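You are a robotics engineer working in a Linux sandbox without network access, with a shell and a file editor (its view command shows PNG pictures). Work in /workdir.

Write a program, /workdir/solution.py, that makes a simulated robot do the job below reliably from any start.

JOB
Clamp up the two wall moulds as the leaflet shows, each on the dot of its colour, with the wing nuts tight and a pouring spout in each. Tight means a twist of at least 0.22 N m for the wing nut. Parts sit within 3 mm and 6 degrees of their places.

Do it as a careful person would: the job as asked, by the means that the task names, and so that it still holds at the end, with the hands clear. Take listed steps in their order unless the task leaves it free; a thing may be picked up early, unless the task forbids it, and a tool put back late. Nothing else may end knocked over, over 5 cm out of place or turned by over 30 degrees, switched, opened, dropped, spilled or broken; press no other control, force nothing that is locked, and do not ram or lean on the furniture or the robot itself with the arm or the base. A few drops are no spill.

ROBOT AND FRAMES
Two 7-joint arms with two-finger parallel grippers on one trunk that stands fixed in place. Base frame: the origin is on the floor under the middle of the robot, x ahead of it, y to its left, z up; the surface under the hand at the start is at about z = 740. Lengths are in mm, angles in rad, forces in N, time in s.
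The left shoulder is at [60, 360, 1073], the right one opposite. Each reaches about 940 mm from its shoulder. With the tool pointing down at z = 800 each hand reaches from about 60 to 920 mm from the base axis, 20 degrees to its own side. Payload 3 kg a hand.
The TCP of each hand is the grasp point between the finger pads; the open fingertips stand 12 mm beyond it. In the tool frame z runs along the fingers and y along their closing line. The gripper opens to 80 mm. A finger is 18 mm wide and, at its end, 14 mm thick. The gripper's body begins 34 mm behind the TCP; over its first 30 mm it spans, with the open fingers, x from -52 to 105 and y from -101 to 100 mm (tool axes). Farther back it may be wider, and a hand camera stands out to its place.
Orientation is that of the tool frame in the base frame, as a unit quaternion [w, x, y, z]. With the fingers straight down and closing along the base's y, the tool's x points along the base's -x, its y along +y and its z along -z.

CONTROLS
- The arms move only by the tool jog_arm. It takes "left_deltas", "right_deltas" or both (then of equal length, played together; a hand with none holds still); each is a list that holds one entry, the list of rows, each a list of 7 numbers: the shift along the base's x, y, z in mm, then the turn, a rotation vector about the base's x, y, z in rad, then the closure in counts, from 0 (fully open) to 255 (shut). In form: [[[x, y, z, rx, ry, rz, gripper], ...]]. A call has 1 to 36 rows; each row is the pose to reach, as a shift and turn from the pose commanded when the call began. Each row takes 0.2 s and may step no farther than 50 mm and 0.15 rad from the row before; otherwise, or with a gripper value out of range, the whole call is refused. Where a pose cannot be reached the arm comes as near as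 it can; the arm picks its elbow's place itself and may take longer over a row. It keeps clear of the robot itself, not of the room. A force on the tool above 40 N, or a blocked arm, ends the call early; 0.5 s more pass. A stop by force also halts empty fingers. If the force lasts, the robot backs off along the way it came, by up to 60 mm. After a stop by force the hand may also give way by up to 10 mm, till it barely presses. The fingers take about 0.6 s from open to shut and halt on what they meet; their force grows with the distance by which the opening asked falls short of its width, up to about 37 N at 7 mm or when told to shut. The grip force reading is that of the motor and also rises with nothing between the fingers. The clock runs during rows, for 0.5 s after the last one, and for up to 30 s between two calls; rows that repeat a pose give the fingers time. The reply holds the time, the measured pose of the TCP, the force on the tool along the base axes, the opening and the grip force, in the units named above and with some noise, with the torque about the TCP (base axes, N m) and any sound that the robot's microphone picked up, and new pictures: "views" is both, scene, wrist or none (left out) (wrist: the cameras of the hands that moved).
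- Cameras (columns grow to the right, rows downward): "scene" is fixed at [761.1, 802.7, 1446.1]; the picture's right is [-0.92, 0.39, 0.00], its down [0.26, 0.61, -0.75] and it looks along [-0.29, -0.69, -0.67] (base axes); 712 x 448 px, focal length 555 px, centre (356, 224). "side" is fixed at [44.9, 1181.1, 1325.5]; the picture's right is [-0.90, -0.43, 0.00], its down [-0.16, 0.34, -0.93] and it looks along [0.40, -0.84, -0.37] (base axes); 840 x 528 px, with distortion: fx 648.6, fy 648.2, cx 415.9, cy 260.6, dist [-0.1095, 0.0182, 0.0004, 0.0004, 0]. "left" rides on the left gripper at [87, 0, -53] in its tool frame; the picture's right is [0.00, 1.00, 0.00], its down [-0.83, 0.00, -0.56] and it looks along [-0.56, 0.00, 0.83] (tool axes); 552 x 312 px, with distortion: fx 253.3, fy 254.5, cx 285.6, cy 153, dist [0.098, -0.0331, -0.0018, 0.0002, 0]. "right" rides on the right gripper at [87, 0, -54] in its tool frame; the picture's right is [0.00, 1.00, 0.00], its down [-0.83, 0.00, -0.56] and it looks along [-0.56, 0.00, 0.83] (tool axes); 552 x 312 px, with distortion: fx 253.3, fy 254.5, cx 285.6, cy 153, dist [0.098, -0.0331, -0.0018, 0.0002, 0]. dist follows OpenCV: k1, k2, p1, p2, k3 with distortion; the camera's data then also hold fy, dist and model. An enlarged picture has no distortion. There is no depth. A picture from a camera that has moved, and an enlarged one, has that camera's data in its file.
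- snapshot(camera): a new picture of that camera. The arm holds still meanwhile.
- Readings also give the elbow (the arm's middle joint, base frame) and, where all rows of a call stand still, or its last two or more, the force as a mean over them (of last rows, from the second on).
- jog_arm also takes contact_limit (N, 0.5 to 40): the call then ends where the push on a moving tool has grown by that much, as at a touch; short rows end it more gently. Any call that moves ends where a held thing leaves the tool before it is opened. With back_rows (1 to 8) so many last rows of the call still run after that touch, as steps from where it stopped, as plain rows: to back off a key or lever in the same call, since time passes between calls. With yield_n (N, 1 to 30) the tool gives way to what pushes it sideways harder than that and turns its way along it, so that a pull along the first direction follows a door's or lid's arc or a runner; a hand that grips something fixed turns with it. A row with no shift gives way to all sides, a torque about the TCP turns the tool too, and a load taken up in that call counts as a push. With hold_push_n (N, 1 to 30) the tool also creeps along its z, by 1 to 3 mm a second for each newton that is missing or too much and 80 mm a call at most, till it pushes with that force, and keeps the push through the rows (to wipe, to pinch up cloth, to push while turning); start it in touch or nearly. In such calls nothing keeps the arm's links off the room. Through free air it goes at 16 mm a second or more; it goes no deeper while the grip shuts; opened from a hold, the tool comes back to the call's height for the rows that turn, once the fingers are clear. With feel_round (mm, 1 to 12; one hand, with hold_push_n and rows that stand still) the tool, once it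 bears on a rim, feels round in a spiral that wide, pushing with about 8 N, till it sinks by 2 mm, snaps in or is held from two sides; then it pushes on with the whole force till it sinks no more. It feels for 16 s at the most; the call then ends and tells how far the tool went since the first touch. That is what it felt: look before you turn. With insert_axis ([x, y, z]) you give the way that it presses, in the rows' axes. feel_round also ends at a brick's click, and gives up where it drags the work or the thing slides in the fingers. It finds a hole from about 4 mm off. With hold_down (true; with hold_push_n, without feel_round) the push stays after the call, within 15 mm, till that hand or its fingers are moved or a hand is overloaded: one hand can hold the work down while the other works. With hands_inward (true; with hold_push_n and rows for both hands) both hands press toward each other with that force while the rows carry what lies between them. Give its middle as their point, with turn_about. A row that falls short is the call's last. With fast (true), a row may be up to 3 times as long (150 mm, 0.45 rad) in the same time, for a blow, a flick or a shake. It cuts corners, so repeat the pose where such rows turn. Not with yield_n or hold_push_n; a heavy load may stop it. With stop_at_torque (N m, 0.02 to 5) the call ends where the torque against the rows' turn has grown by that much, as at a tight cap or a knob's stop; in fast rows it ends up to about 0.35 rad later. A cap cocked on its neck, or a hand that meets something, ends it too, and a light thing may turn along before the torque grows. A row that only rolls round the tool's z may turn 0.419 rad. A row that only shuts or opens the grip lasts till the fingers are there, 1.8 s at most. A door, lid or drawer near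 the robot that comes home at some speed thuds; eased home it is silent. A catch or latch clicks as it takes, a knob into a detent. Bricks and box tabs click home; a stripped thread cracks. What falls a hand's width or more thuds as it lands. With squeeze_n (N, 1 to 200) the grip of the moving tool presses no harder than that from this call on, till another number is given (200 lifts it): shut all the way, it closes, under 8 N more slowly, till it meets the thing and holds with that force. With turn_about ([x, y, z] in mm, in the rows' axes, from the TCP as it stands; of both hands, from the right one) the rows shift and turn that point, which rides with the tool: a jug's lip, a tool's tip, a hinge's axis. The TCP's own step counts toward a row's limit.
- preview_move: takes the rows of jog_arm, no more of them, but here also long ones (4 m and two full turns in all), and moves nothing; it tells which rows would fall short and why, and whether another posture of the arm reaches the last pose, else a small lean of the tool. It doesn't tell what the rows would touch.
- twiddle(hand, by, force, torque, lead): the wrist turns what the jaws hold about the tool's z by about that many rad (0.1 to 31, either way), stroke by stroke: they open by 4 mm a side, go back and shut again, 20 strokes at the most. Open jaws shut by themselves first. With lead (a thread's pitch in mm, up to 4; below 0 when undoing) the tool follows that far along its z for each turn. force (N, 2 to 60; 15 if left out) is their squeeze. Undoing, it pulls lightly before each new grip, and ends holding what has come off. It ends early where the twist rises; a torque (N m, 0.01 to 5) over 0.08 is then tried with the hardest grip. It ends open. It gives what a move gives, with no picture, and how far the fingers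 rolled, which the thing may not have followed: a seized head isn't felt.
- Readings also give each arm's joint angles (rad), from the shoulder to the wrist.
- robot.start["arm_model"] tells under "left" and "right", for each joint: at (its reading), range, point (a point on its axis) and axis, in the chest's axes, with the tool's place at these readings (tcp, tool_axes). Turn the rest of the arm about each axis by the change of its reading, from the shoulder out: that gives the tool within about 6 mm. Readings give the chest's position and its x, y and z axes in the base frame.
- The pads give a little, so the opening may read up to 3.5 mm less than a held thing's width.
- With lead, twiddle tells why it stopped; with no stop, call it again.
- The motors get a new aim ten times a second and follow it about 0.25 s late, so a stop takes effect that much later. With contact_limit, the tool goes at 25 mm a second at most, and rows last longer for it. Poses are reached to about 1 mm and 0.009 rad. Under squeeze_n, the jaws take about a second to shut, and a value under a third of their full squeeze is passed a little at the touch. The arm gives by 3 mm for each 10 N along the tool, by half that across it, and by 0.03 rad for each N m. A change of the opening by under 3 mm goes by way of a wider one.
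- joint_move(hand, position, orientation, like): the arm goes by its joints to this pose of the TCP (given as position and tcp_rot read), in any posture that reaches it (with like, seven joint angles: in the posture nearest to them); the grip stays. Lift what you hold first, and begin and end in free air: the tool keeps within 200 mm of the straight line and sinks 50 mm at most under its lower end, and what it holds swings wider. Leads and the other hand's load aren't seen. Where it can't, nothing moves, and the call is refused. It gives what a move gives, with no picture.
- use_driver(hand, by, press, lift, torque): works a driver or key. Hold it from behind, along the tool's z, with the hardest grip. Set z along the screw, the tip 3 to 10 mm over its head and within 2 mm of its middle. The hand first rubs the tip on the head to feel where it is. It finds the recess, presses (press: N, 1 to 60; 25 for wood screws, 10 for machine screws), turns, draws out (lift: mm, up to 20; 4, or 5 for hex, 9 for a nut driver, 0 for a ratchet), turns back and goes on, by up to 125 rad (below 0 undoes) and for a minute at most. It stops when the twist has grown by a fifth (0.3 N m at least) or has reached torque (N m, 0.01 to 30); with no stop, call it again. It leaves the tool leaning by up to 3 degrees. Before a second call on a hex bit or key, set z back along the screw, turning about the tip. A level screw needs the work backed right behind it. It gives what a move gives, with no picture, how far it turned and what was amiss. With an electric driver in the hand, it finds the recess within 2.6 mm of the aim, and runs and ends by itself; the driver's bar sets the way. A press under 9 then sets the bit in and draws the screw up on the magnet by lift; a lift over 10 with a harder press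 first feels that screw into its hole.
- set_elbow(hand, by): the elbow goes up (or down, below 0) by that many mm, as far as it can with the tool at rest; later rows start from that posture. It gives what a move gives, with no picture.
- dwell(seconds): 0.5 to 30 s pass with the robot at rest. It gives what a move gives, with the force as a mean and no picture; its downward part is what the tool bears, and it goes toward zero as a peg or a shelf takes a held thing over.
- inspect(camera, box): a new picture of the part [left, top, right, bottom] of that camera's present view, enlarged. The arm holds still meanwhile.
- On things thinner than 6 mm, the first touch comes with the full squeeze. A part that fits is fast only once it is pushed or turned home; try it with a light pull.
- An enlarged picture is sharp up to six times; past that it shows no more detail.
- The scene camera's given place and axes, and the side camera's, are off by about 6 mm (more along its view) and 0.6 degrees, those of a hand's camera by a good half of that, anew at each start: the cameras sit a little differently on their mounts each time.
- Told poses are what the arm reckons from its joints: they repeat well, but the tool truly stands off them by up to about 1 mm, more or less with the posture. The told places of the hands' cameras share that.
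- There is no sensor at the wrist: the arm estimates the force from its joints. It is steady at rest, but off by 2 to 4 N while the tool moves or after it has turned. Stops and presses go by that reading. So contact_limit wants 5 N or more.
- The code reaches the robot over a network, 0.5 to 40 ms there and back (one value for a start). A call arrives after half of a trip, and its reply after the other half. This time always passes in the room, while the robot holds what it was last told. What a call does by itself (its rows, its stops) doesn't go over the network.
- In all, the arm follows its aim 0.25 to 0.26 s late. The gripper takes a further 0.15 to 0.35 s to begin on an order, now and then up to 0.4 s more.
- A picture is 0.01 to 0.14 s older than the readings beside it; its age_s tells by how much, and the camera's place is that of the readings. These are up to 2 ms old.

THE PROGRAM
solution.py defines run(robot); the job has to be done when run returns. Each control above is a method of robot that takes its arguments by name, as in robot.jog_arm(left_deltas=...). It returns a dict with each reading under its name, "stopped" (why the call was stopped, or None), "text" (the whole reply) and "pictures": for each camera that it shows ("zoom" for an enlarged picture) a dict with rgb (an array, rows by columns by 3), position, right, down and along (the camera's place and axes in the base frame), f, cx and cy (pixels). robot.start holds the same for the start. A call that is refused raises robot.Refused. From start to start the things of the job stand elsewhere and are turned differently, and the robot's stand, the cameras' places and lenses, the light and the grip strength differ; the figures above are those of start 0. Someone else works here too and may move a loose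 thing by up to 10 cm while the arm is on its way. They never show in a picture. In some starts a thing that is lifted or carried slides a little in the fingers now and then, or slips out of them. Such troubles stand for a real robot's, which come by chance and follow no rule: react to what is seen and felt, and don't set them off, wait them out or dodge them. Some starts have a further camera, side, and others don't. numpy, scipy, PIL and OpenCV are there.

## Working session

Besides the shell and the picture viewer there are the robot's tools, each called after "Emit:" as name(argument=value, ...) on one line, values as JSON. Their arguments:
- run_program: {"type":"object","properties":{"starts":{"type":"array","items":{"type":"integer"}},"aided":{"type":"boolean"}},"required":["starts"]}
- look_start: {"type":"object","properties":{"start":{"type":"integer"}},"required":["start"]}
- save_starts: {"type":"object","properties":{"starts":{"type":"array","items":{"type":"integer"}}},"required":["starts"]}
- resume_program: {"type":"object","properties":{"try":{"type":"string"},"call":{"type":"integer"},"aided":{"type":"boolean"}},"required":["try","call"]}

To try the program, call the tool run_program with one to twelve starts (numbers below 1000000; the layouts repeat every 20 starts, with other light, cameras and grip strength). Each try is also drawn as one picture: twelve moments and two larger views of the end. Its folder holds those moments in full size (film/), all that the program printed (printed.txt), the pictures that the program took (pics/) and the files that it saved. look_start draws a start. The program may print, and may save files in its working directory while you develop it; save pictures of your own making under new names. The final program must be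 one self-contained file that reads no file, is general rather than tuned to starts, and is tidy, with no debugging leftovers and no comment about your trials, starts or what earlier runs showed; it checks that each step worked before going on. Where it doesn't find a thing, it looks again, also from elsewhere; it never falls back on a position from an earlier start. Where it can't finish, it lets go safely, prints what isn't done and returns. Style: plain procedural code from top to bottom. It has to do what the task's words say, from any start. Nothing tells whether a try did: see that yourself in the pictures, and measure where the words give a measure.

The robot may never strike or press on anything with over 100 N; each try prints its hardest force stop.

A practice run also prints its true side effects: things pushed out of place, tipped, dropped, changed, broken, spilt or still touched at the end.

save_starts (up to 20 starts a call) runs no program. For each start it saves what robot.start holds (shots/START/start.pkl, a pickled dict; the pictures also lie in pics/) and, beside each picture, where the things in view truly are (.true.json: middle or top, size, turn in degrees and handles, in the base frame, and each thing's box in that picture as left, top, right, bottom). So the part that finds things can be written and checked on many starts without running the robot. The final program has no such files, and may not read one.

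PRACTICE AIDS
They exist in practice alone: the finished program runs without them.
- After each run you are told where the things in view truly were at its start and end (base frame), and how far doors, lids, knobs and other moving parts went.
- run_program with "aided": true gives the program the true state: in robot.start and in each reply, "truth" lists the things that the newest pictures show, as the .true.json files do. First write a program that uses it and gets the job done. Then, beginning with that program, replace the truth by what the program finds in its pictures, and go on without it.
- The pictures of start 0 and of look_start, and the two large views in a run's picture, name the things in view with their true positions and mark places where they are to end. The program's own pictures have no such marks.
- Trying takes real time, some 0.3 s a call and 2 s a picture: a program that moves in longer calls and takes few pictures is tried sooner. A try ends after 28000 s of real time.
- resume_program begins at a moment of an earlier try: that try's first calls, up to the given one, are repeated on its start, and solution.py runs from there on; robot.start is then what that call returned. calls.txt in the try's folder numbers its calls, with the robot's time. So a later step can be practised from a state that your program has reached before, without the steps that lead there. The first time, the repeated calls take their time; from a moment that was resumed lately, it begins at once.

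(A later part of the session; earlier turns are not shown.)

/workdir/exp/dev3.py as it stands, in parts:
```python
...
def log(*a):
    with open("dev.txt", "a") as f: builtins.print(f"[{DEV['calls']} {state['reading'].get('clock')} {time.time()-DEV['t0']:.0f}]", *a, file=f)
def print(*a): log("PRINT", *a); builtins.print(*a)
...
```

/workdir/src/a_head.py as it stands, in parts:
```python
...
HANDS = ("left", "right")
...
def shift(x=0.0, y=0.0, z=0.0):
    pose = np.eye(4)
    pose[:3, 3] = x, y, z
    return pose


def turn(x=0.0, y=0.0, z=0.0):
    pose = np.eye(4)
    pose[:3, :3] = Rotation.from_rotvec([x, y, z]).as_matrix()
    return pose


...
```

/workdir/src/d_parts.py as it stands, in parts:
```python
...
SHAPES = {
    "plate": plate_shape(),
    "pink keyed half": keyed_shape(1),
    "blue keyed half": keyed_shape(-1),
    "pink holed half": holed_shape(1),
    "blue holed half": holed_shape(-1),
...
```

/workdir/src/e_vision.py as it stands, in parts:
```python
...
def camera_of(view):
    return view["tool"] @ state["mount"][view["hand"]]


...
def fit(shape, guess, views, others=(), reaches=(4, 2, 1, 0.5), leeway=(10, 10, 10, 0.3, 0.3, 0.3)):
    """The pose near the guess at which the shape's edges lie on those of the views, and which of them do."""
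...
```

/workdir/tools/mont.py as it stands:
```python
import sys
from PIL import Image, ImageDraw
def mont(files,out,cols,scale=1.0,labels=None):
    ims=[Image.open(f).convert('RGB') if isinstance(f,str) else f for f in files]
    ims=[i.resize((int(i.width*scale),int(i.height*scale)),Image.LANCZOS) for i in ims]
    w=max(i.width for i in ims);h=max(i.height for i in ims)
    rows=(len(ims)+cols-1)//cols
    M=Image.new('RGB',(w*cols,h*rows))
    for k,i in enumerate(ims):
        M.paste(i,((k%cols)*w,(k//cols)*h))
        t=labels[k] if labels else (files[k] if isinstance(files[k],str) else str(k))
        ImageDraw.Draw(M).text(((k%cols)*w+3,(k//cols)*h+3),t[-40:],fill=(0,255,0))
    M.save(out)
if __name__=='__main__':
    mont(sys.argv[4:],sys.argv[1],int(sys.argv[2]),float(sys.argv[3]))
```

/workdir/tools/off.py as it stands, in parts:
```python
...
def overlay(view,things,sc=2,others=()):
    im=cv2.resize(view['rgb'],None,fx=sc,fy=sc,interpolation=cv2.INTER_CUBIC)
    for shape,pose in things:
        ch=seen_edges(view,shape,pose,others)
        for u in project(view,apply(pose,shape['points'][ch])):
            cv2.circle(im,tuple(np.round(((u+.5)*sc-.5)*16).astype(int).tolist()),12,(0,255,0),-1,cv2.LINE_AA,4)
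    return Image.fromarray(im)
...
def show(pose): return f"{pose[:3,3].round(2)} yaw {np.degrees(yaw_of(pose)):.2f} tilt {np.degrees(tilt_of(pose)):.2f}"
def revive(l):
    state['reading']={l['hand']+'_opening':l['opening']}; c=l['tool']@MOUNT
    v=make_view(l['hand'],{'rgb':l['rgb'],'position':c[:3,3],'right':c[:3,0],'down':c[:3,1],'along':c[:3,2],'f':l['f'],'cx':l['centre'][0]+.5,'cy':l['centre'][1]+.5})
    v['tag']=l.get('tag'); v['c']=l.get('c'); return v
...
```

```bash
cd /workdir && cat src/f_room.py src/g_look.py
```

```text
# ---------------------------------------------------------------- room to move

MARGIN_COSTS = {1: 3.0, 2: 1.0, 4: 0.3, 6: 0.0}
BODY_MARGIN = 10
CRUISE = TABLE + 95
PARK = {hand: shift(400, 450 * SIDE[hand], 1020) @ DOWN for hand in HANDS}


def things(names):
    """Shapes and poses of those of the named things whose poses are known."""
    return [(shape_of(name), state["poses"][name]) for name in names if name in state["poses"]]


def all_but(*names):
    return things(name for name in state["poses"] if name not in names)


def height_map(standing):
    """The height of the table and of the things that stand on it, for each square mm."""
    heights = np.full(AREA_HIGH - AREA_LOW, TABLE, np.float32)
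    for shape, pose in standing:
        for solid in shape["solids"]:
            corners = apply(pose, solid["corners"])[:, :2]
            low, high = np.clip([np.floor(corners.min(0)), np.ceil(corners.max(0))], AREA_LOW, AREA_HIGH).astype(int)
            planes = solid["planes"] @ inv(pose)
            rising = planes[:, 2] >= 0
            cuts = -(grid(*map(np.arange, low, high), 0)[:, :, 0] @ planes[:, :3].T + planes[:, 3])
            cuts /= planes[:, 2] + np.where(rising, 1e-9, -1e-9)
            top, bottom = cuts[..., rising].min(-1), cuts[..., ~rising].max(-1)
            window = heights[tuple(map(slice, low - AREA_LOW, high - AREA_LOW))]
            window[...] = np.where(top > bottom, np.maximum(window, top), window)
    return heights


def widened(heights, margin):
    steps = np.arange(-margin, margin + 1)
    return cv2.dilate(heights, (np.hypot(steps, steps[:, None]) < margin + 0.5).astype(np.uint8))


def height_at(heights, points):
    cells = np.clip((points[..., :2] - AREA_LOW + 0.5).astype(int), 0, AREA_HIGH - AREA_LOW - 1)
    return heights[cells[..., 0], cells[..., 1]]


def headroom(heights, points):
    """How far the lowest of the points is above what lies under it."""
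    return (points[..., 2] - height_at(heights, points)).min(-1)


def on_table(points, border=0.0):
    """Which points are over the part of the table round the board where the work is done."""
    own = apply(inv(state["poses"]["board"]), points)
    return (np.abs(own[..., :2]) < [580 - border, 400 - border]).all(-1)


def obstacles(*but):
    """Height maps of all but the named things, widened by each of the margins."""
    heights = height_map(all_but(*but))
    return {margin: widened(heights, margin) for margin in (0, *MARGIN_COSTS, BODY_MARGIN)}


def finger_skins(gaps):
    one = FINGER_SKIN + np.reshape(gaps, (-1, 1, 1)) * [0, 0.5, 0]
    return np.concatenate([one, one * [1, -1, 1]], 1)


def rate(tools, widths, maps):
    """What it costs each hand to stand at tool poses round things so wide (inf: no way), and the openings to use."""
    cramped, gaps = np.full(len(tools), np.inf), widths + 2.0
    clear = np.flatnonzero((tools[:, 2, 2] < -0.35) & (np.abs(tools[:, 2, 1]) < 0.5))
    body = apply_all(tools[clear], BODY_SKIN)
    clear = clear[(headroom(maps[BODY_MARGIN], body) > 3) & on_table(body[:, ::7]).all(1)]
    for margin, cost in MARGIN_COSTS.items():
        clear = clear[headroom(maps[margin], apply_all(tools[clear], finger_skins(widths[clear] + 2 * margin))) > 0.4]
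        cramped[clear], gaps[clear] = cost, widths[clear] + 2 * margin
    costs, clear = np.full((2, len(tools)), np.inf), np.flatnonzero(np.isfinite(cramped))
    for cost, hand in zip(costs, HANDS if len(clear) else ()):
        joints, reached = solve_arm(hand, np.vstack([tools[clear], shift(z=90) @ tools[clear]]))
        across = -SIDE[hand] * apply_all(tools[clear], BODY_SKIN[::7])[..., 1]
        able = reached.reshape(2, -1).all(0) & (across.max(1) < 320)
        strain = 2 * np.maximum(0, 1.1 - joints[:len(clear), 3]) + (across.mean(1) + 600) / 2000
        cost[clear[able]] = (cramped[clear] + strain + np.arccos(-tools[clear, 2, 2].clip(-1, 1)))[able]
    return costs, gaps


def load_of(hand, tool):
    """Shape and pose of what the hand holds, if anything, with the tool at this pose."""
    return [(shape_of(name), tool @ seat) for holder, (name, seat, _) in state["held"].items() if holder == hand]


def cruise_room(hand, tools):
    """How far the hand and its load are above the height that is safe for free moves, at each tool pose."""
    load = [apply(pose, skin_of(shape, 12)) for shape, pose in load_of(hand, np.eye(4))]
    points = np.vstack([BODY_SKIN, *finger_skins([0, 40, 80])[:, ::3], *load])
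    heights = np.maximum(cv2.dilate(height_map(all_but()), np.ones((27, 27))) + 10, CRUISE)
    return headroom(heights, apply_all(np.array(tools), points))


def travel(hand, target):
    """Takes the hand to the target over the top of all that stands on the table, with the other hand parked."""
    other = HANDS[hand == "left"]
    if target is not PARK[hand] and norm((state["aim"][other] - PARK[other])[:3, 3]) > 20:
        travel(other, PARK[other])
    start = state["aim"][hand]
    way = np.array(between(hand, start, target, np.linspace(0, 1, 40)))
    level = (way[:, 2, 3] - cruise_room(hand, way)).max()
    corners = [shift(z=level - pose[2, 3]) @ pose for pose in (start, target) if pose[2, 3] < level - 1]
    if move(hand, *corners, target)["stopped"] or norm((tool_pose(hand) - target)[:3, 3]) > 5:
        raise Trouble(f"the {hand} hand was stopped on its way ({state['reading']['stopped']})")

def picture(hand, points, margin=6):
    """A view of the hand's camera, enlarged to the part that holds the points."""
    lens = state["lens"][hand]
    size = np.array(lens["rgb"].shape[1::-1], float)
    seen = apply(inv(tool_pose(hand) @ state["mount"][hand]), points)
    rays = np.clip(seen / np.maximum(seen[:, 2:], 1), [-1.3, -1.3, 1], [1.3, 1.3, 1])
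    matrix = np.array([[lens["f"], 0, lens["cx"]], [0, lens.get("fy", lens["f"]), lens["cy"]], [0, 0, 1]])
    pixels = cv2.projectPoints(rays, np.zeros(3), np.zeros(3), matrix, lens.get("dist"))[0][:, 0]
    low, high = np.clip(pixels.min(0) - margin, 0, size), np.clip(pixels.max(0) + margin, 0, size)
    extent = size * np.clip(((high - low) / size).max(), 1 / 6, 1)
    corner = np.clip((low + high - extent) / 2, 0, size - extent)
    reply = call("inspect", camera=hand, box=[int(round(value)) for value in (*corner, *(corner + extent))])
    return make_view(hand, reply["pictures"]["zoom"])


def look(hand, point, distance, half, yaw=0.0, lean=0.0, side=0.0):
    """A view of what lies within half (x, y, z) of the point, from as near to the asked direction as the arm gets."""
    eye = turn(z=yaw) @ turn(x=side) @ turn(y=0.5 - lean) @ DOWN @ shift(*-MOUNT[:3, 3])
    eye = eye @ shift(*distance * np.array([np.sin(0.5), 0, -np.cos(0.5)]))
    hinge = unit(np.cross(UP, state["arms"][hand]["points"][0] - point))
    tools = np.array([shift(*point) @ turn(*hinge * tip) @ eye for tip in np.arange(0, 1.0, 0.08)])
    joints, reached = solve_arm(hand, tools)
    usable = np.flatnonzero(reached & (joints[:, 3] > 0.9) & (cruise_room(hand, tools) > 0))
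    if not len(usable):
        return []
    travel(hand, tools[usable[0]])
    return [picture(hand, point + box(-1, 1, -1, 1, -1, 1) * half)]


def looker(point):
    """The free hand that is best placed to look at the point."""
    def effort(hand):
        parked = norm((state["aim"][hand] - PARK[hand])[:3, 3]) < 20
        return 1000 * (hand in state["held"]) + 120 * parked - SIDE[hand] * point[1]
    return min(HANDS, key=effort)


def calibrate(hand):
    """Finds how the hand's camera truly sits on it, from views of the plate from all sides."""
    shape, guess, side = SHAPES["plate"], state["poses"]["plate"], SIDE[hand]
    near = np.sign(guess[1, 0]) * side
    views = []
    for x, distance, yaw, lean, aside in ((60, 200, 1.4, 0.4, 0), (90, 190, 0, 0.5, -0.3), (0, 320, 0, 0.3, 0),
                                          (30, 190, 0, 0.3, 0.3), (50, 200, -1.6, 0.4, 0), (40, 300, -2.9, 0, 0),
                                          (70, 200, -2.9, 0.2, 0)):
        views += look(hand, apply(guess, [near * x, 0, 25]), distance, (70, 70, 20), side * yaw, lean, side * aside)
    if len(views) < 5:
        raise Trouble(f"the {hand} hand could not look at the plate from enough sides")

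    def residuals(values):
        return np.concatenate([misses(match, nudge(guess, values[:6]), match["view"]["tool"] @ nudge(MOUNT, values[6:]))
                               for match in matches])

    steps = np.zeros(12)
    for reach in (7, 6, 5, 4, 3, 2, 1.5, 1, 0.7):
        matches = match_views(shape, nudge(guess, steps[:6]), views, (), reach)
        steps = adjust(residuals, matches, steps, np.repeat([10, 0.1, 3, 0.008], 3))
        state["mount"][hand] = nudge(MOUNT, steps[6:])
    state["poses"]["plate"] = nudge(guess, steps[:6])
    state["calibrated"].add(hand)


def assembly():
    return joined([(SHAPES["plate"], np.eye(4)), *((shape_of(name), pose) for name, pose in state["placed"].items())])


def accept(name, fits, least):
    """Notes the best of the fits as the thing's pose if a large enough share of its edges is seen."""
    good = [found for found in fits if found[1].mean() > least]
    if good:
        state["poses"][name] = max(good, key=merit)[0]
    if good and name == "plate":
        state["poses"].update({part: state["poses"]["plate"] @ pose for part, pose in state["placed"].items()})
    return bool(good)


def sight_plate(hand, tool, place, half):
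    """Measures the plate round a place on it from two sides, with the hand turned as it will be at the tool pose."""
    whole, plate = assembly(), state["poses"]["plate"]
    wanted = np.abs(whole["points"][:, 0] - place[0, 3]) < half
    steps = np.arange(-135, 136, 45)
    tools = np.array([shift(*offset) @ tool for offset in grid(steps, steps, 0).reshape(-1, 3)])
    tools[:, 2, 3] += np.maximum(70, -cruise_room(hand, tools))
    tools = tools[solve_arm(hand, tools)[1]]
    lens, scores, views = state["lens"][hand], [], []
    for pose in tools:
        view = {**lens, "hand": hand, "tool": pose, "centre": np.array([lens["cx"], lens["cy"]]),
                "near": fingers_at(pose, reading(hand, "opening")) + load_of(hand, pose)}
        scores.append(wanted[seen_edges(view, whole, plate)].sum() / norm((camera_of(view) - plate @ place)[:3, 3]))
    first = tools[np.argmax(scores)]
    second = tools[np.argmax(scores * (norm(tools[:, :3, 3] - first[:3, 3]) > 85))]
    for pose in sorted((first, second), key=lambda pose: norm((pose - state["aim"][hand])[:3, 3])):
        travel(hand, pose)
        views.append(picture(hand, apply(plate, whole["points"][wanted])))
        views[-1]["near"] += load_of(hand, views[-1]["tool"])
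    return accept("plate", [fit(whole, plate, views, reaches=(4, 2, 1, 0.5))], 0.3)
```

```bash
cd /workdir && cat src/h_find.py src/z_run.py exp/dev3.py exp/e8.py tools/off.py
```

```text
# ---------------------------------------------------------------- finding things in pictures

CELL = 4
CELLS = grid(*map(np.arange, AREA_LOW, AREA_HIGH, (CELL, CELL)), 0)[:, :, 0]
# Range of hue in degrees and of strength, for each material.
COLOURS = {"grey": (-181, 181, -1, 0.12), "pink": (-40, 10, 0.2, 9), "brown": (16, 42, 0.22, 9),
           "amber": (55, 88, 0.65, 9), "blue": (-175, -115, 0.2, 9)}


def chroma(view):
    return -np.diff(np.log(cv2.blur(view["rgb"], (3, 3)).astype(np.float32) + 5), axis=2)


def colour_cast(views):
    """The tint that grey has in these views."""
    tints = np.concatenate([chroma(view)[::4, ::4].reshape(-1, 2) for view in views])
    cast = np.array([0.0, 0.03])
    for width in (0.14, 0.08):
        cast = np.median([cast, *tints[norm(tints - cast) < width]], 0)
    return cast


def covered(view, things):
    """The pixels of the view that the things cover."""
    mask = np.zeros(view["rgb"].shape[:2], np.uint8)
    for shape, pose in things:
        for solid in shape["solids"]:
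            pixels = np.clip(project(view, apply(pose, solid["corners"])), -2e4, 2e4)
            cv2.fillConvexPoly(mask, cv2.convexHull(pixels.round().astype(np.int32)), 1)
    return mask


def colour_map(views, colour, height):
    """For each cell of the table, the share of the views that show the colour at that height above it."""
    low, high, weak, strong = COLOURS[colour]
    votes, voters = np.zeros((2, *CELLS.shape[:2]), np.float32)
    for view in views:
        tint = chroma(view) - state["cast"][view["hand"]]
        hue = np.degrees(np.arctan2(tint[..., 1], tint[..., 0]))
        mask = (hue > low) & (hue < high) & (norm(tint) > weak) & (norm(tint) < strong)
        mask &= covered(view, things(["leaflet"])) == 0
        pixels = project(view, CELLS + (TABLE + height) * UP)
        votes += inside(view, pixels) * sample(cv2.blur(mask.astype(np.float32), (3, 3)), pixels)
        voters += inside(view, pixels)
    return votes / np.maximum(voters, 1) * (on_table(CELLS, 50) if "board" in state["poses"] else 1)


def peaks(scores, least, count, apart):
    """The cells with the highest scores that lie so far apart."""
    cells = []
    while len(cells) < count and scores.max() > least:
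        cells.append(np.unravel_index(scores.argmax(), scores.shape))
        scores = np.where(norm(CELLS - CELLS[cells[-1]]) < apart, least, scores)
    return cells


def patches(marks, yaws, count, apart):
    """Level poses at which the marks (map, place along x, length, width) best lie on patches of their maps."""
    scores = np.zeros((len(yaws), *CELLS.shape[:2]), np.float32)
    for shares, x, length, width in marks:
        half = int((np.hypot(abs(x) + length / 2, width / 2) + 20) / CELL)
        steps = CELL * np.arange(-half, half + 1)
        for score, yaw in zip(scores, yaws):
            own = apply(shift(-x) @ turn(z=-yaw), grid(steps, steps, 0)[:, :, 0])
            out = (np.abs(own[..., :2]) - [length / 2, width / 2]).max(-1)
            body, rim = out <= 0, (out > 2) & (out < 12)
            kernel = (body / body.sum() - 0.6 * rim / rim.sum()) / len(marks)
            score += cv2.filter2D(shares, -1, kernel, borderType=cv2.BORDER_CONSTANT)
    best = scores.argmax(0)
    return [shift(*CELLS[cell]) @ turn(z=yaws[best[cell]]) for cell in peaks(scores.max(0), 0.2, count, apart)]


def missing(names):
    return [name for name in names if name not in state["poses"] and name not in dict.fromkeys(
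        held[0] for held in state["held"].values())]


def showing(views, point, border=20):
    return [view for view in views if inside(view, project(view, point), border)]


def find_furniture(views):
    """Finds the work board, which lies across in front of the robot, and the leaflet that stands behind it."""
    level = {"reaches": (16, 10, 6, 3, 2), "leeway": (20, 20, 0.001, 1e-5, 1e-5, 0.1)}
    state["poses"].pop("leaflet", None)
    grey = colour_map(views, "grey", 8)
    guesses = patches([(grey, 0, 660, 300)], np.linspace(-0.6, 0.6, 31) - np.pi / 2, 1, 0)
    if accept("board", [fit(SHAPES["board"], shift(z=TABLE) @ guess, views, **level) for guess in guesses], 0.08):
        board = state["poses"]["board"]
        behind = apply(inv(board), CELLS)[..., 1]
        marks = [(grey * (behind > 158) * (behind < 250), 0, 425, 24)]
        guesses = patches(marks, yaw_of(board) + np.linspace(-0.1, 0.1, 11), 4, 12)
        accept("leaflet", [fit(SHAPES["leaflet"], guess @ shift(0, y, TABLE), views, **level)
                           for guess in guesses for y in (-12, -35)], 0.08)


def find_plate(views):
    """Finds the plate by the colours of its dots, or of what has been put on them."""
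    if "bar" in state["placed"]:
        marks = [(colour_map(views, "brown", 70), 0, 270, 50)]
        guesses = [guess @ turn(z=yaw) for guess in patches(marks, circle(60, np.pi), 1, 0) for yaw in circle(2)]
        guesses = [guess for guess in guesses if guess[:3, 0] @ state["poses"]["bar"][:3, 0] * state["placed"]["bar"][0, 0] > 0]
    else:
        marks = [(colour_map(views, colour, 45), x, 85, 55) if f"{colour} keyed half" in state["placed"]
                 else (colour_map(views, colour, 22), x, 23, 23) for colour, x in DOTS.items()]
        guesses = patches(marks, circle(90), 2, 30)
    whole = assembly()
    return accept("plate", [fit(whole, shift(z=TABLE + height) @ guess, views, reaches=(10, 7, 5, 3, 2, 1))
                            for guess in guesses for height in (3, BOARD_HEIGHT)], 0.12)


def find_flat_parts(names, colour, views):
    """Finds the mould halves of one colour, or the bar, as plain blocks; their marks then tell which is which."""
    length, width, height = (270, 50, BAR_HEIGHT) if names == ["bar"] else (85, 55, HALF_HEIGHT)
    block = make_shape([box(-1, 1, -1, 1, -1, 1) * [length, width, height] / 2])
    for patch in patches([(colour_map(views, colour, 25), 0, length, width)], circle(45, np.pi), 3, 45):
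        if not missing(names) or any(norm(patch[:2, 3] - pose[:2, 3]) < 15 for _, pose in things(names)):
            continue
        under = apply(patch, grid(np.linspace(-0.4, 0.4, 25) * length, np.linspace(-0.4, 0.4, 5) * width, 0))
        guess = shift(z=height_at(height_map(all_but()), under).mean() + 3 + height / 2) @ patch
        middle, others = guess[:3, 3], all_but("board")
        half = np.ptp(apply(guess, block["corners"]), axis=0) / 2 + 8
        near = look(looker(middle), middle, 200 + length / 2, half, lean=0.4) + showing(views, middle, 0)
        pose, _ = max((fit(block, guess @ turn(*lean), near, others, (10, 7, 5, 3, 2, 1))
                       for lean in ((0, 0), (0.2, 0), (-0.2, 0), (0, 15 / length), (0, -15 / length))), key=merit)
        fits = [(name, fit(shape_of(name), pose @ turn(z=yaw) @ attitude @ shift(z=-height / 2), near, others, (3, 2, 1)))
                for name in missing(names) for attitude in ATTITUDES[kind_of(name)][:2] for yaw in circle(2)]
        name, found = max(fits, key=lambda entry: merit(entry[1]))
        accept(name, [found], 0.35)


def odd_spots(views, count):
    """Places where the views show crossing edges that no known thing accounts for, the plainest first."""
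    known = all_but()
    votes, voters = np.zeros((2, *CELLS.shape[:2]), np.float32)
    ground = height_at(cv2.erode(height_map(known), np.ones((13, 13))), CELLS)
    for view in views:
        weight = 1 - 0.7 * covered(view, all_but("board")).astype(np.float32)
        marks = [apply(pose, shape["points"][seen_edges(view, shape, pose)]) for shape, pose in known]
        for pixel in project(view, np.vstack(marks)).round().astype(int).tolist():
            cv2.circle(weight, pixel, 5, 0, -1)
        weight[cv2.dilate(covered(view, things(["leaflet"]) + view["near"]), np.ones((15, 15))) > 0] = 0
        right, down = slopes_of(view["rgb"], 1.3)
        xx, xy, yy = (cv2.GaussianBlur((a * b).sum(2) * weight, (0, 0), 8)
                      for a, b in ((right, right), (right, down), (down, down)))
        crossing = np.sqrt(np.maximum((xx + yy) / 2 - np.hypot((xx - yy) / 2, xy), 0))
        pixels = project(view, CELLS + (ground[..., None] + 10) * UP)
        votes += inside(view, pixels, 12) * sample(crossing, pixels)
        voters += inside(view, pixels, 12)
    return [CELLS[cell] for cell in peaks(votes / np.maximum(voters, 1) * on_table(CELLS, 50), 0.008, count, 24)]


def fit_small_part(name, spot, views):
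    """The best fit of a nut or a spout that lies in any way near the spot."""
    kind = kind_of(name)
    steps = np.arange(-15, 15.1, 1.5)
    offsets = grid(steps, steps, 0).reshape(-1, 3)
    around = height_at(height_map(all_but(name)), spot + offsets)
    grounds = {round(height) for height in np.percentile(around, (15, 65), method="nearest")}
    attitudes = [turn(z=yaw) @ attitude for attitude in ATTITUDES[kind] for yaw in
                 (circle(24) if abs(attitude[2, 2]) < 0.99 else circle(12 if kind == "nut" else 1, np.pi))]
    return max((best_fit(shape_of(name), [resting(name, attitude, (*spot[:2], ground)) for attitude in attitudes],
                         offsets, views, all_but(name)) for ground in grounds), key=merit)


def find_small_parts(names, spots, views):
    for spot in spots:
        if missing(names) and all(norm(middle_of(names[0], pose)[:2] - spot[:2]) > 18 for _, pose in things(names)):
            middle = spot + (TABLE + 25) * UP
            near = look(looker(middle), middle, 220, (35, 35, 25), lean=0.35) + showing(views, middle)
            name = missing(names)[0]
            accept(name, [fit_small_part(name, spot, near)] if near else [], 0.42)


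def survey(offset=0.0):
    """Looks over the whole table, makes sure of the things that are known and finds those that are not."""
    stations = [np.array([x + offset, y, TABLE + 10]) for k, y in enumerate((-290 - abs(offset), 15, 320 + abs(offset)))
                for x in (470, 650, 830)[::(-1) ** k]]
    views = [view for point in stations for view in look(looker(point), point, 410, (130, 230, 0))]
    if len(state["calibrated"]) < 2:
        state["cast"] = {hand: colour_cast([view for view in views if view["hand"] == hand]) for hand in HANDS}
        find_furniture(views)
        if missing(["board", "leaflet"]) or not find_plate(views):
            raise Trouble("the board, the leaflet or the plate is not to be seen")
        for hand in HANDS:
            calibrate(hand)
        find_furniture(views)
    elif not find_plate(views):
        raise Trouble("the plate is not to be seen")
    for name in [name for name in PLACES if name in state["poses"] and name not in state["placed"]]:
        pose = state["poses"].pop(name)
        accept(name, [fit(shape_of(name), pose, showing(views, pose[:3, 3], 0), all_but(), (2, 1))], 0.45)
    for colour, word in (*zip(DOTS, DOTS), ("brown", "bar")):
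        if missing(named(word)):
            find_flat_parts(named(word), colour, views)
    cups = patches([(colour_map(views, "amber", 36), 0, 27, 27)], [0], 4, 26)
    find_small_parts(named("spout"), [cup[:3, 3] for cup in cups], views)
    find_small_parts(named("nut"), odd_spots(views, 7), views)


def begin(robot):
    state.update(robot=robot, reading=robot.start, poses={}, placed={}, held={}, calibrated=set())
    state["arms"] = {hand: arm_model(robot.start, hand) for hand in HANDS}
    state["lens"] = {hand: robot.start["pictures"][hand] for hand in HANDS}
    state["aim"] = {hand: tool_pose(hand) for hand in HANDS}
    state["mount"], state["gap"], state["landings"] = (dict.fromkeys(HANDS, value) for value in (MOUNT, 80.0, 1))

import pickle, time, builtins, sys
np.set_printoptions(precision=2, suppress=True, linewidth=200)
DEV = {"calls": 0, "t0": time.time(), "views": [], "truth": {}, "n": 0}
def show(pose): return f"{pose[:3,3].round(1)} yaw {np.degrees(yaw_of(pose)):.1f} tilt {np.degrees(tilt_of(pose)):.1f}"
def small(E): return f"{E[:3,3]} {np.degrees(rotvec(E)).round(1)}"
def log(*a):
    with open("dev.txt", "a") as f: builtins.print(f"[{DEV['calls']} {state['reading'].get('clock')} {time.time()-DEV['t0']:.0f}]", *a, file=f)
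def print(*a): log("PRINT", *a); builtins.print(*a)
_call = call
def call(name, **k):
    r = _call(name, **k); DEV["calls"] += 1
    if r.get("truth"): DEV["last_truth"] = r["truth"]
    x = [l for l in r["text"].split("\n") if not l.startswith(("left_", "right_", "chest", "left joints allow", "right joints allow", "clock", "stops so far"))]
    if x and name != "inspect": log("   reply:", " | ".join(x)[:110])
    return r
def truth_near(name, pose):
    key = "keyed" if "keyed" in name else "holed" if "holed" in name else kind_of(name); c = middle_of(name, pose)
    C = [t for t in DEV.get("last_truth", []) + state["robot"].start.get("truth", []) * (not state["placed"]) if key in t["name"] and "tilt" in t]
    if not C: return ""
    t = min(C, key=lambda t: norm(c - t["centre"]))
    return f"ERR {(c - t['centre']).round(1)} {wrap(np.degrees(yaw_of(pose)) - t['yaw'], 360 if key in ('keyed', 'plate') else 180):.1f} {np.degrees(tilt_of(pose)) - t['tilt']:.1f}"
_picture = picture
def picture(hand, points, margin=6):
    v = _picture(hand, points, margin); DEV["view"] = v
    DEV["views"].append({"tag": sys._getframe(2).f_code.co_name, "c": np.mean(points, 0), "opening": float(reading(hand, "opening")), "call": DEV["calls"], **{a: v[a] for a in ("hand", "rgb", "tool", "f", "centre")}})
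    return v
def draw(tag, shape, pose):
    v = DEV["view"]; im = v["rgb"].copy()
    for u in project(v, apply(pose, shape["points"][seen_edges(v, shape, pose)])): cv2.circle(im, tuple(np.round(u * 16).astype(int).tolist()), 8, (0, 255, 0), -1, cv2.LINE_AA, 4)
    cv2.imwrite(f"o{DEV['calls']:04d}_{tag.replace(' ', '_')}.jpg", im[..., ::-1])
_accept = accept
def accept(name, fits, least):
    ok = _accept(name, fits, least)
    if fits:
        b = max(fits, key=merit); log("accept" if ok else "REJECT", sys._getframe(1).f_code.co_name, name, show(b[0]), f"q {b[1].mean():.2f}/{len(b[1])}", truth_near(name, b[0]))
        draw(name, assembly() if name == "plate" else shape_of(name), b[0])
    return ok
def dump(): pickle.dump({"log": DEV["views"], "truth": state["robot"].start.get("truth"), "state": {k: v for k, v in state.items() if k not in ("robot", "reading")}}, open("log.pkl", "wb"))

def run(robot):
    begin(robot)
    try: survey()
    finally: dump()
    for h in HANDS: log(h, small(inv(MOUNT) @ state["mount"][h]))
    print(missing(PLACES), round(time.time() - DEV["t0"]))
import sys,pickle,numpy as np,cv2,glob,json
sys.path.insert(0,'/workdir/tools')
from mont import mont
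from PIL import Image
np.set_printoptions(precision=3,suppress=True,linewidth=170)
for f in sorted(glob.glob('/workdir/src/*.py')): exec(compile(open(f).read(),f,'exec'))
state['mount']={h:MOUNT.copy() for h in HANDS}
def logview(l):
    state['reading']=l['r']; v=make_view(l['hand'],l['pic']); v['tag']=l['tag']; return v
def overlay(view,things,sc=2,others=()):
    im=cv2.resize(view['rgb'],None,fx=sc,fy=sc,interpolation=cv2.INTER_CUBIC)
    for shape,pose in things:
        ch=seen_edges(view,shape,pose,others)
        for u in project(view,apply(pose,shape['points'][ch])):
            cv2.circle(im,tuple(np.round(((u+.5)*sc-.5)*16).astype(int).tolist()),12,(0,255,0),-1,cv2.LINE_AA,4)
    return Image.fromarray(im)
def rectify(view,pose,x0,x1,y0,y1,res,grid=10):
    X,Y=np.meshgrid(np.arange(x0,x1,1/res),np.arange(y1,y0,-1/res))
    im=sample(view['rgb'],project(view,apply(pose,np.dstack([X,Y,0*X])))).copy()
    ov=im.copy()
    for x in range(int(np.ceil(x0/grid))*grid,int(x1),grid):
        cv2.line(ov,(round((x-x0)*res),0),(round((x-x0)*res),9999),(0,255,0),1); cv2.putText(im,str(x),(round((x-x0)*res),22),0,.4,(255,255,0))
    for y in range(int(np.ceil(y0/grid))*grid,int(y1),grid):
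        cv2.line(ov,(0,round((y1-y)*res)),(9999,round((y1-y)*res)),(0,255,0),1); cv2.putText(im,str(y),(0,round((y1-y)*res)),0,.4,(255,255,0))
    return Image.fromarray(cv2.addWeighted(im,.75,ov,.25,0))
def show(pose): return f"{pose[:3,3].round(2)} yaw {np.degrees(yaw_of(pose)):.2f} tilt {np.degrees(tilt_of(pose)):.2f}"
def revive(l):
    state['reading']={l['hand']+'_opening':l['opening']}; c=l['tool']@MOUNT
    v=make_view(l['hand'],{'rgb':l['rgb'],'position':c[:3,3],'right':c[:3,0],'down':c[:3,1],'along':c[:3,2],'f':l['f'],'cx':l['centre'][0]+.5,'cy':l['centre'][1]+.5})
    v['tag']=l.get('tag'); v['c']=l.get('c'); return v
def survey_log(s):
    d=pickle.load(open(f'/workdir/runs/{"011" if s<10 else "012"}_start{s}/log.pkl','rb'))
    return [revive(l) for l in d['log']],d['truth']
```

```bash
cd /workdir && for s in 3 6 12 19; do echo == $s; grep -v reply runs/014_start$s/dev.txt | cut -c1-200; done; ls runs/014_start3
```

```text
== 3
[20 23.9 26] accept find_furniture board [753.3  97.  740. ] yaw -90.2 tilt 0.0 q 0.29/1587 ERR [-1.7  2.   0.5] -0.2 0.0
[20 23.9 26] accept find_furniture leaflet [909.4 127.3 740. ] yaw -90.1 tilt 0.0 q 0.57/246 ERR [-43.1 -10.9  -0.5] -0.1 0.0
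[20 23.9 30] accept find_plate plate [794.7  96.5 750.6] yaw -91.3 tilt 0.1 q 0.23/3720 ERR [-0.3  1.5 -0.4] -1.3 0.1
[50 78.7 80] accept find_furniture board [754.4  96.  740. ] yaw -90.0 tilt 0.0 q 0.44/1594 ERR [-0.6  1.   0.5] -0.0 0.0
[50 78.7 80] accept find_furniture leaflet [930.5 138.6 740. ] yaw -89.9 tilt 0.0 q 0.86/236 ERR [-22.    0.8  -0.5] 0.1 0.0
[54 91.3 93] accept find_flat_parts pink keyed half [671.7 455.2 746.3] yaw 12.4 tilt 9.8 q 0.67/728 ERR [-1.2 -0.8  0.6] 0.4 0.8
[56 93.7 97] accept find_flat_parts pink holed half [826.3 401.7 750.4] yaw 137.1 tilt 0.4 q 0.93/491 ERR [-0.6 -0.4 -0.6] 0.1 0.4
[58 98.1 104] accept find_flat_parts blue keyed half [594.3  49.5 768.5] yaw -119.7 tilt 169.7 q 0.80/489 ERR [-286.6  225.8   -4.8] 87.3 169.7
[61 107.0 115] accept find_flat_parts blue holed half [ 882.8 -175.1  749.8] yaw 153.0 tilt 0.4 q 0.69/740 ERR [ 285.8 -224.     0.8] -87.0 -11.6
[64 116.0 125] accept find_flat_parts bar [689.2  95.5 763.5] yaw -90.1 tilt 0.4 q 0.59/1456 ERR [-0.8  0.5  0.5] -0.1 0.4
[66 119.6 130] accept find_small_parts spout 1 [727.4 337.7 751. ] yaw 1.6 tilt 0.2 q 0.70/540 ERR [-0.6 -0.3  0. ] -16.4 0.2
[68 122.2 135] REJECT find_small_parts spout 2 [656.4 269.  756.5] yaw -27.4 tilt 71.1 q 0.34/783 ERR [-0.3 -0.5  0.9] -20.4 1.1
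[70 124.0 138] REJECT find_small_parts spout 2 [652.  270.7 754.2] yaw -17.1 tilt 70.7 q 0.34/546 ERR [-1.5  0.  -1.2] -10.1 0.7
[73 131.4 147] accept find_small_parts nut 1 [ 751.5 -269.   741. ] yaw 0.7 tilt 2.6 q 0.58/690 ERR [-1.   0.9  1. ] 0.7 2.6
[75 135.6 154] REJECT find_small_parts nut 2 [ 707.  -105.5  752. ] yaw 104.8 tilt 6.6 q 0.40/1307 ERR [-0.8  0.6  0.9] 6.8 6.6
[77 139.6 160] REJECT find_small_parts nut 2 [ 734.3 -195.6  751.2] yaw 147.2 tilt 3.1 q 0.42/1268 ERR [-0.9  0.9  0.2] 5.2 3.1
[80 148.4 172] REJECT find_small_parts nut 2 [647.7 223.4 759.2] yaw -164.9 tilt 86.6 q 0.18/730 ERR [-64.  339.   -1.2] -82.9 86.6
[82 151.7 177] REJECT find_small_parts nut 2 [644.7 264.7 755.5] yaw 75.3 tilt 91.0 q 0.29/331 ERR [-54.6 368.3  -5.6] -22.7 91.0
[84 155.5 183] REJECT find_small_parts nut 2 [609.4  36.9 775.8] yaw -167.6 tilt 94.7 q 0.15/402 ERR [-101.4  152.7   13.9] -85.6 94.7
[86 161.1 192] REJECT find_small_parts nut 2 [638.3 224.7 760. ] yaw 175.6 tilt 88.2 q 0.19/722 ERR [-70.  340.7  -0.7] 77.6 88.2
[86 161.1 192] left [-0.41  0.49 -7.54] [0.1 0.1 0.3]
[86 161.1 192] right [-0.18 -0.2   1.14] [-0.2 -0.1 -0.1]
[86 161.1 192] PRINT ['nut 2', 'nut 3', 'spout 2'] 192
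== 6
[20 24.8 28] accept find_furniture board [710.6  -4.1 740. ] yaw -90.1 tilt 0.0 q 0.30/1649 ERR [5.6 0.9 0.5] -0.1 0.0
[20 24.8 29] accept find_furniture leaflet [880.5  46.5 740. ] yaw -90.3 tilt 0.0 q 0.61/309 ERR [-16.    2.2  -0.5] -0.3 0.0
[20 24.8 32] accept find_plate plate [752.4  -2.4 746.7] yaw -90.2 tilt 0.8 q 0.29/4561 ERR [ 7.   2.3 -4.4] -0.2 0.8
[50 79.4 83] accept find_furniture board [711.6  -2.9 740. ] yaw -90.0 tilt 0.0 q 0.46/1686 ERR [6.6 2.1 0.5] 0.0 0.0
[50 79.4 83] accept find_furniture leaflet [883.4  39.  740. ] yaw -90.3 tilt 0.0 q 0.47/311 ERR [-13.1  -5.3  -0.5] -0.3 0.0
[54 91.7 97] accept find_flat_parts pink keyed half [692.9 341.2 764.6] yaw -171.9 tilt 175.9 q 0.49/415 ERR [184.1 183.5   2.1] 133.1 175.9
[56 94.9 102] REJECT find_flat_parts pink holed half [508.4 162.3 743.3] yaw 57.5 tilt 25.0 q 0.27/976 ERR [-18.1 256.5  -4.6] -67.5 16.0
[58 98.5 108] REJECT find_flat_parts pink holed half [741.  347.6 744.1] yaw -170.9 tilt 2.5 q 0.21/365 ERR [44.7  3.9 -2.9] 1.1 -10.5
[61 106.2 118] accept find_flat_parts blue keyed half [ 728.2 -235.4  751.6] yaw -156.3 tilt 0.8 q 0.64/1349 ERR [6.1 1.7 1.1] -0.3 0.8
[63 109.3 122] accept find_flat_parts blue holed half [536.4 -95.3 746.6] yaw 125.5 tilt 8.6 q 0.66/1056 ERR [ 6.   1.8 -0.5] 0.5 -0.4
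[65 112.8 127] accept find_flat_parts bar [544.2  35.8 750.1] yaw 3.6 tilt 4.8 q 0.88/845 ERR [5.7 1.7 0.1] -0.4 0.8
[68 121.6 137] accept find_small_parts spout 1 [804.2 205.1 751.1] yaw -1.2 tilt 0.6 q 0.45/655 ERR [-2.6 -2.9  0.1] -84.2 0.6
[70 124.6 141] accept find_small_parts spout 2 [608.7 139.9 751.3] yaw 0.0 tilt 0.6 q 0.55/594 ERR [-2.1 -2.9  0.3] 34.0 0.6
[73 131.8 150] accept find_small_parts nut 1 [ 546.  -263.6  738. ] yaw 90.7 tilt 0.8 q 0.45/804 ERR [ 6.   1.2 -2. ] -0.3 0.8
[76 139.1 162] REJECT find_small_parts nut 2 [613.4 288.1 784.5] yaw -79.5 tilt 116.7 q 0.11/462 ERR [ 64.6 551.8  30. ] 9.5 116.7
[78 143.4 168] REJECT find_small_parts nut 2 [564.8 170.1 750.1] yaw -90.5 tilt 103.4 q 0.20/1022 ERR [ 15.1 435.5  -2.2] -1.5 103.4
[81 152.1 179] REJECT find_small_parts nut 2 [ 842.8 -248.2  752.2] yaw 148.6 tilt 4.5 q 0.30/764 ERR [5.2 1.1 1.1] 6.6 4.5
[84 161.5 192] REJECT find_small_parts nut 2 [457.2 144.8 747.3] yaw 90.6 tilt 90.7 q 0.21/651 ERR [-72.8 409.9  -2.8] -0.4 90.7
[86 165.1 197] REJECT find_small_parts nut 2 [516.2 139.8 747.8] yaw 59.7 tilt 90.5 q 0.18/650 ERR [-15.1 399.8  -2.3] -31.3 90.5
[88 168.5 203] REJECT find_small_parts nut 2 [491.1 199.4 748.3] yaw 51.3 tilt 82.5 q 0.19/710 ERR [-41.5 457.9  -0.4] -39.7 82.5
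[88 168.5 203] left [-0.34  3.21 -1.26] [ 0.5  0.2 -0.9]
[88 168.5 203] right [ 0.49  0.9  -5.45] [-0.2 -0.  -0.1]
[88 168.5 203] PRINT ['pink holed half', 'nut 2', 'nut 3'] 203
== 12
[20 23.7 26] accept find_furniture board [709.1  95.5 740. ] yaw -89.4 tilt 0.0 q 0.15/1625 ERR [4.1 0.5 0.5] 0.6 0.0
[20 23.7 27] accept find_furniture leaflet [886.4  90.3 740. ] yaw -86.7 tilt 0.0 q 0.42/288 ERR [-19.3  -8.7  -0.5] 1.3 0.0
[20 23.7 31] accept find_plate plate [799.4  23.7 747. ] yaw -81.4 tilt 0.5 q 0.20/3635 ERR [ 3.6 -2.5 -4. ] 2.6 0.5
[50 77.7 78] accept find_furniture board [706.3  95.7 740. ] yaw -89.5 tilt 0.0 q 0.24/1647 ERR [1.3 0.7 0.5] 0.5 0.0
[50 77.7 79] accept find_furniture leaflet [889.1  98.7 740. ] yaw -88.1 tilt 0.0 q 0.65/262 ERR [-16.4  -1.9  -0.5] -0.1 0.0
[54 90.2 93] accept find_flat_parts pink holed half [687.1 312.7 749.8] yaw 9.7 tilt 0.7 q 0.84/485 ERR [-0.8  0.6 -1.2] -0.3 0.7
[56 92.3 96] accept find_flat_parts pink keyed half [789.8 335.6 747.8] yaw -90.5 tilt 0.1 q 0.85/746 ERR [-0.2  0.6 -2.7] -0.5 0.1
[59 100.0 108] accept find_flat_parts blue holed half [ 697.7 -211.2  744.4] yaw -42.4 tilt 2.6 q 0.47/973 ERR [ 3.8 -1.8 -6.6] -0.4 2.6
[61 102.8 113] accept find_flat_parts blue keyed half [ 796.6 -252.2  761.2] yaw -90.5 tilt 170.1 q 0.48/406 ERR [  3.   -0.3 -10.1] -1.5 159.1
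[64 110.9 122] REJECT find_flat_parts bar [642.   94.5 755.6] yaw -88.5 tilt 4.6 q 0.28/973 ERR [ 1.8 -0.9 -7.5] 1.5 4.6
[66 112.8 125] REJECT find_flat_parts bar [644.8  50.  750.4] yaw -90.0 tilt 6.0 q 0.35/766 ERR [  4.2 -45.2 -12.7] 0.0 6.0
[68 114.8 128] REJECT find_flat_parts bar [641.5 140.2 756.8] yaw 91.9 tilt 4.9 q 0.17/966 ERR [ 1.4 44.7 -6.2] 1.9 4.9
[70 118.5 134] accept find_small_parts spout 1 [855.9 373.3 741.7] yaw 1.2 tilt 3.6 q 0.44/387 ERR [ 3.7  2.1 -9.4] 55.2 3.6
[72 120.8 139] accept find_small_parts spout 2 [741.4 422.6 750.4] yaw 1.5 tilt 0.3 q 0.61/573 ERR [-0.7  0.5 -0.6] 75.5 0.3
[75 128.5 150] REJECT find_small_parts nut 1 [ 561.5 -248.   738.5] yaw 150.2 tilt 5.1 q 0.36/768 ERR [ 1.7 -1.9 -1.5] 7.2 5.1
[77 133.1 158] accept find_small_parts nut 1 [527.6  56.9 736.5] yaw 87.4 tilt 0.7 q 0.44/800 ERR [ 2.6 -1.9 -3.5] 0.4 0.7
[79 137.2 165] REJECT find_small_parts nut 2 [630.1  25.1 760.8] yaw 163.3 tilt 86.2 q 0.10/372 ERR [108.  -24.3  11.5] 76.3 86.2
[81 141.3 171] accept find_small_parts nut 2 [ 510.9 -139.   739.1] yaw 145.5 tilt 0.3 q 0.44/802 ERR [ 1.8 -2.  -0.9] 2.5 0.3
[83 145.2 177] REJECT find_small_parts nut 3 [618.4 -34.6 762.1] yaw 89.0 tilt 87.1 q 0.22/396 ERR [103.4 -93.7  12.6] 2.0 87.1
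[86 154.5 190] REJECT find_small_parts nut 3 [620.1 167.8 748.4] yaw 89.1 tilt 77.8 q 0.24/369 ERR [104.8 108.7   0.5] 2.1 77.8
[88 158.1 195] REJECT find_small_parts nut 3 [619.9  81.7 747.2] yaw 90.3 tilt 81.5 q 0.22/257 ERR [104.8  22.7  -1.4] 3.3 81.5
[88 158.1 195] left [0.77 2.25 6.65] [ 0.3 -0.1  0.3]
[88 158.1 195] right [-0.65 -2.39  0.58] [0.  0.3 0.3]
[88 158.1 195] PRINT ['bar', 'nut 3'] 195
== 19
[20 23.8 24] accept find_furniture board [699.3  42.6 740. ] yaw -90.0 tilt 0.0 q 0.23/1650 ERR [-5.7 -2.4  0.5] 0.0 0.0
[20 23.8 25] accept find_furniture leaflet [854.5  50.2 740. ] yaw -89.7 tilt 0.0 q 0.46/321 ERR [-44.    1.6  -0.5] 0.3 0.0
[20 23.8 29] accept find_plate plate [748.5  20.8 740. ] yaw 100.7 tilt 0.7 q 0.26/4646 ERR [ -1.8  -2.5 -11. ] -0.3 0.7
[50 78.3 80] accept find_furniture board [705.4  45.3 740. ] yaw -90.0 tilt 0.0 q 0.48/1681 ERR [0.4 0.3 0.5] -0.0 0.0
[50 78.3 80] accept find_furniture leaflet [877.6  48.2 740. ] yaw -89.9 tilt 0.0 q 0.58/316 ERR [-20.9  -0.6  -0.5] 0.1 0.0
[54 90.8 94] accept find_flat_parts pink keyed half [642.7 399.8 750. ] yaw -38.5 tilt 10.5 q 0.50/779 ERR [-3.3 -1.1  2.3] 0.5 1.5
[56 93.4 98] accept find_flat_parts pink holed half [502.2 264.2 742.5] yaw 162.9 tilt 0.7 q 0.58/531 ERR [ 0.3 -0.8  2.5] 0.9 0.7
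[59 99.6 108] accept find_flat_parts blue keyed half [ 568.1 -234.4  750.4] yaw -28.2 tilt 1.6 q 0.69/1262 ERR [ 0.2 -0.1 -0.1] -0.2 1.6
[61 102.1 112] accept find_flat_parts blue holed half [552.2 -92.1 750.3] yaw 13.2 tilt 12.7 q 0.85/1019 ERR [0.2 0.  0.1] 0.2 -0.3
[63 105.3 116] accept find_flat_parts bar [514.3  28.2 748.2] yaw 175.6 tilt 3.8 q 0.95/775 ERR [-0.1  0.3  0.2] -0.4 -0.2
[66 113.2 125] REJECT find_small_parts spout 1 [502.8 106.6 739.2] yaw 0.6 tilt 1.1 q 0.29/591 ERR [-2.7 -1.3 -0.8] -63.4 1.1
[68 117.0 129] accept find_small_parts spout 1 [784.1 346.9 749.6] yaw -2.5 tilt 2.1 q 0.47/382 ERR [-2.3 -0.6 -1.5] -21.5 2.1
[71 125.5 142] accept find_small_parts nut 1 [ 760.2 -272.2  750.5] yaw 105.9 tilt 0.5 q 0.66/734 ERR [ 0.2 -0.1 -0.5] -0.1 0.5
[73 129.1 147] accept find_small_parts nut 2 [ 657.9 -190.3  750.4] yaw 90.9 tilt 0.8 q 0.63/692 ERR [ 0.  -0.3 -0.6] -0.1 0.8
[76 137.8 161] REJECT find_small_parts nut 3 [566.2 183.4 739.2] yaw 75.0 tilt 3.6 q 0.27/554 ERR [  1.8  -1.1 -11.8] 4.0 3.6
[78 143.0 168] REJECT find_small_parts nut 3 [505.6  96.7 744.9] yaw 120.2 tilt 85.3 q 0.17/699 ERR [-49.9 -82.1 -15.3] 49.2 85.3
[81 151.7 178] REJECT find_small_parts nut 3 [ 760.2 -271.1  761.6] yaw 166.2 tilt 128.9 q 0.25/536 ERR [ 1.3  8.6 -5.7] 60.2 128.9
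[84 160.5 189] REJECT find_small_parts nut 3 [522.1  84.7 743.5] yaw -168.4 tilt 89.4 q 0.11/424 ERR [-44.  -89.5 -17.4] -59.4 89.4
[87 170.2 201] REJECT find_small_parts nut 3 [ 783.6 -295.8  749.3] yaw 179.9 tilt 89.9 q 0.36/273 ERR [ 23.6 -13.8 -11.6] 73.9 89.9
[87 170.2 201] left [0.18 0.44 4.72] [-0.1 -0.  -1. ]
[87 170.2 201] right [ 1.33  3.78 -7.99] [-0.3  0.3  0.3]
[87 170.2 201] PRINT ['nut 3', 'spout 2'] 201
calls.txt
dev.txt
film
film.png
log.pkl
o0020_board.jpg
o0020_leaflet.jpg
o0020_plate.jpg
o0050_board.jpg
o0050_leaflet.jpg
o0054_pink_keyed_half.jpg
o0056_pink_holed_half.jpg
o0058_blue_keyed_half.jpg
o0061_blue_holed_half.jpg
o0064_bar.jpg
o0066_spout_1.jpg
o0068_spout_2.jpg
o0070_spout_2.jpg
o0073_nut_1.jpg
o0075_nut_2.jpg
o0077_nut_2.jpg
o0080_nut_2.jpg
o0082_nut_2.jpg
o0084_nut_2.jpg
o0086_nut_2.jpg
pics
printed.txt
solution.py
```

View /workdir/start0/pics/000_scene.png

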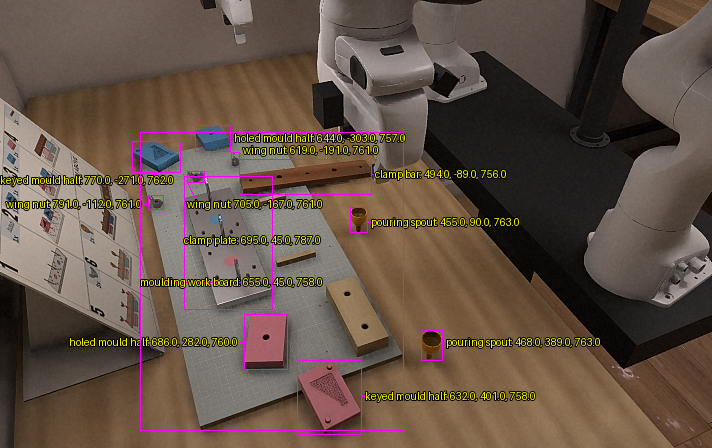

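```bash
cd /workdir && cat > exp/cal1.py <<'EOF'
exec(open('/workdir/tools/off.py').read())
s=int(sys.argv[1])
d=pickle.load(open(f'runs/014_start{s}/log.pkl','rb'))
T=[t for t in d['truth'] if 'plate' in t['name']][0]; print(T)
true=shift(T['centre'][0],T['centre'][1],751)@turn(z=np.radians(T['yaw']))
ims=[]
for h in HANDS:
    V=[revive(l) for l in d['log'] if l['tag']=='calibrate' and l['hand']==h]
    for v in V:
        p,hits=fit(SHAPES['plate'],true,[v],reaches=(5,4,3,2,1,.7))
        print(h,show(p),hits.mean().round(2),len(hits),v['f'],camera_of(v)[:3,3])
        ims.append(overlay(v,[(SHAPES['plate'],true)],1))
mont(ims,'view/a.png',4,0.8) if 0 else None
for k,im in enumerate(ims): im.save(f'/tmp/c{k:02d}.png')
EOF
python exp/cal1.py 6; cat tools/mont.py; python tools/mont.py view/a.png 4 0.8 /tmp/c??.png
```

```text
{'name': 'clamp plate', 'centre': [745.0, -5.0, 787.0], 'size': [290.0, 90.0, 72.0], 'yaw': -90.0, 'tilt': 0, 'foot_top_z': [751.0, 823.0]}
left [746.06  -7.16 748.78] yaw -90.71 tilt 0.48 0.57 825 354.9 [739.3 -19.1 956.7]
left [746.23  -3.74 748.21] yaw -90.33 tilt 0.70 0.29 1217 345.6 [661.9 136.9 931.5]
left [745.84  -5.68 747.23] yaw -90.82 tilt 2.04 0.16 1442 609.7 [ 635.8    9.5 1069.6]
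left [745.98  -3.83 747.28] yaw -90.00 tilt 1.42 0.26 1187 360.7 [659.6  -8.1 933.9]
left [741.34  -6.7  746.31] yaw -90.56 tilt 2.79 0.27 854 390.9 [755.1 125.9 956.6]
left [746.21  -2.08 749.54] yaw -90.54 tilt 0.15 0.64 1343 477.7 [ 752.2   37.1 1072.5]
left [745.96  -2.13 749.27] yaw -90.54 tilt 0.40 0.67 1270 335.9 [790.9  77.  968. ]
right [745.49  -7.58 748.88] yaw -89.75 tilt 0.56 0.33 863 354.9 [738.8  13.8 957.7]
right [745.23  -5.9  753.4 ] yaw -90.23 tilt 2.63 0.22 1223 345.5 [ 661.1 -141.6  932.2]
right [747.54  -5.35 750.82] yaw -90.28 tilt 2.93 0.33 1450 612.2 [ 634.3  -13.6 1072.4]
right [746.48  -4.7  752.31] yaw -90.43 tilt 3.21 0.31 1186 359.2 [659.1   3.8 935.3]
right [744.4   -0.06 745.42] yaw -90.25 tilt 1.38 0.32 892 389.0 [ 754.9 -131.1  957.9]
right [742.33  -5.34 751.76] yaw -90.09 tilt 2.83 0.26 1351 477.7 [ 751.6  -43.  1073.9]
right [743.73  -5.71 752.07] yaw -90.03 tilt 3.61 0.28 1269 337.3 [790.7 -82.8 969. ]
import sys
from PIL import Image, ImageDraw
def mont(files,out,cols,scale=1.0,labels=None):
    ims=[Image.open(f).convert('RGB') if isinstance(f,str) else f for f in files]
    ims=[i.resize((int(i.width*scale),int(i.height*scale)),Image.LANCZOS) for i in ims]
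    w=max(i.width for i in ims);h=max(i.height for i in ims)
    rows=(len(ims)+cols-1)//cols
    M=Image.new('RGB',(w*cols,h*rows))
    for k,i in enumerate(ims):
        M.paste(i,((k%cols)*w,(k//cols)*h))
        t=labels[k] if labels else (files[k] if isinstance(files[k],str) else str(k))
        ImageDraw.Draw(M).text(((k%cols)*w+3,(k//cols)*h+3),t[-40:],fill=(0,255,0))
    M.save(out)
if __name__=='__main__':
    mont(sys.argv[4:],sys.argv[1],int(sys.argv[2]),float(sys.argv[3]))
```

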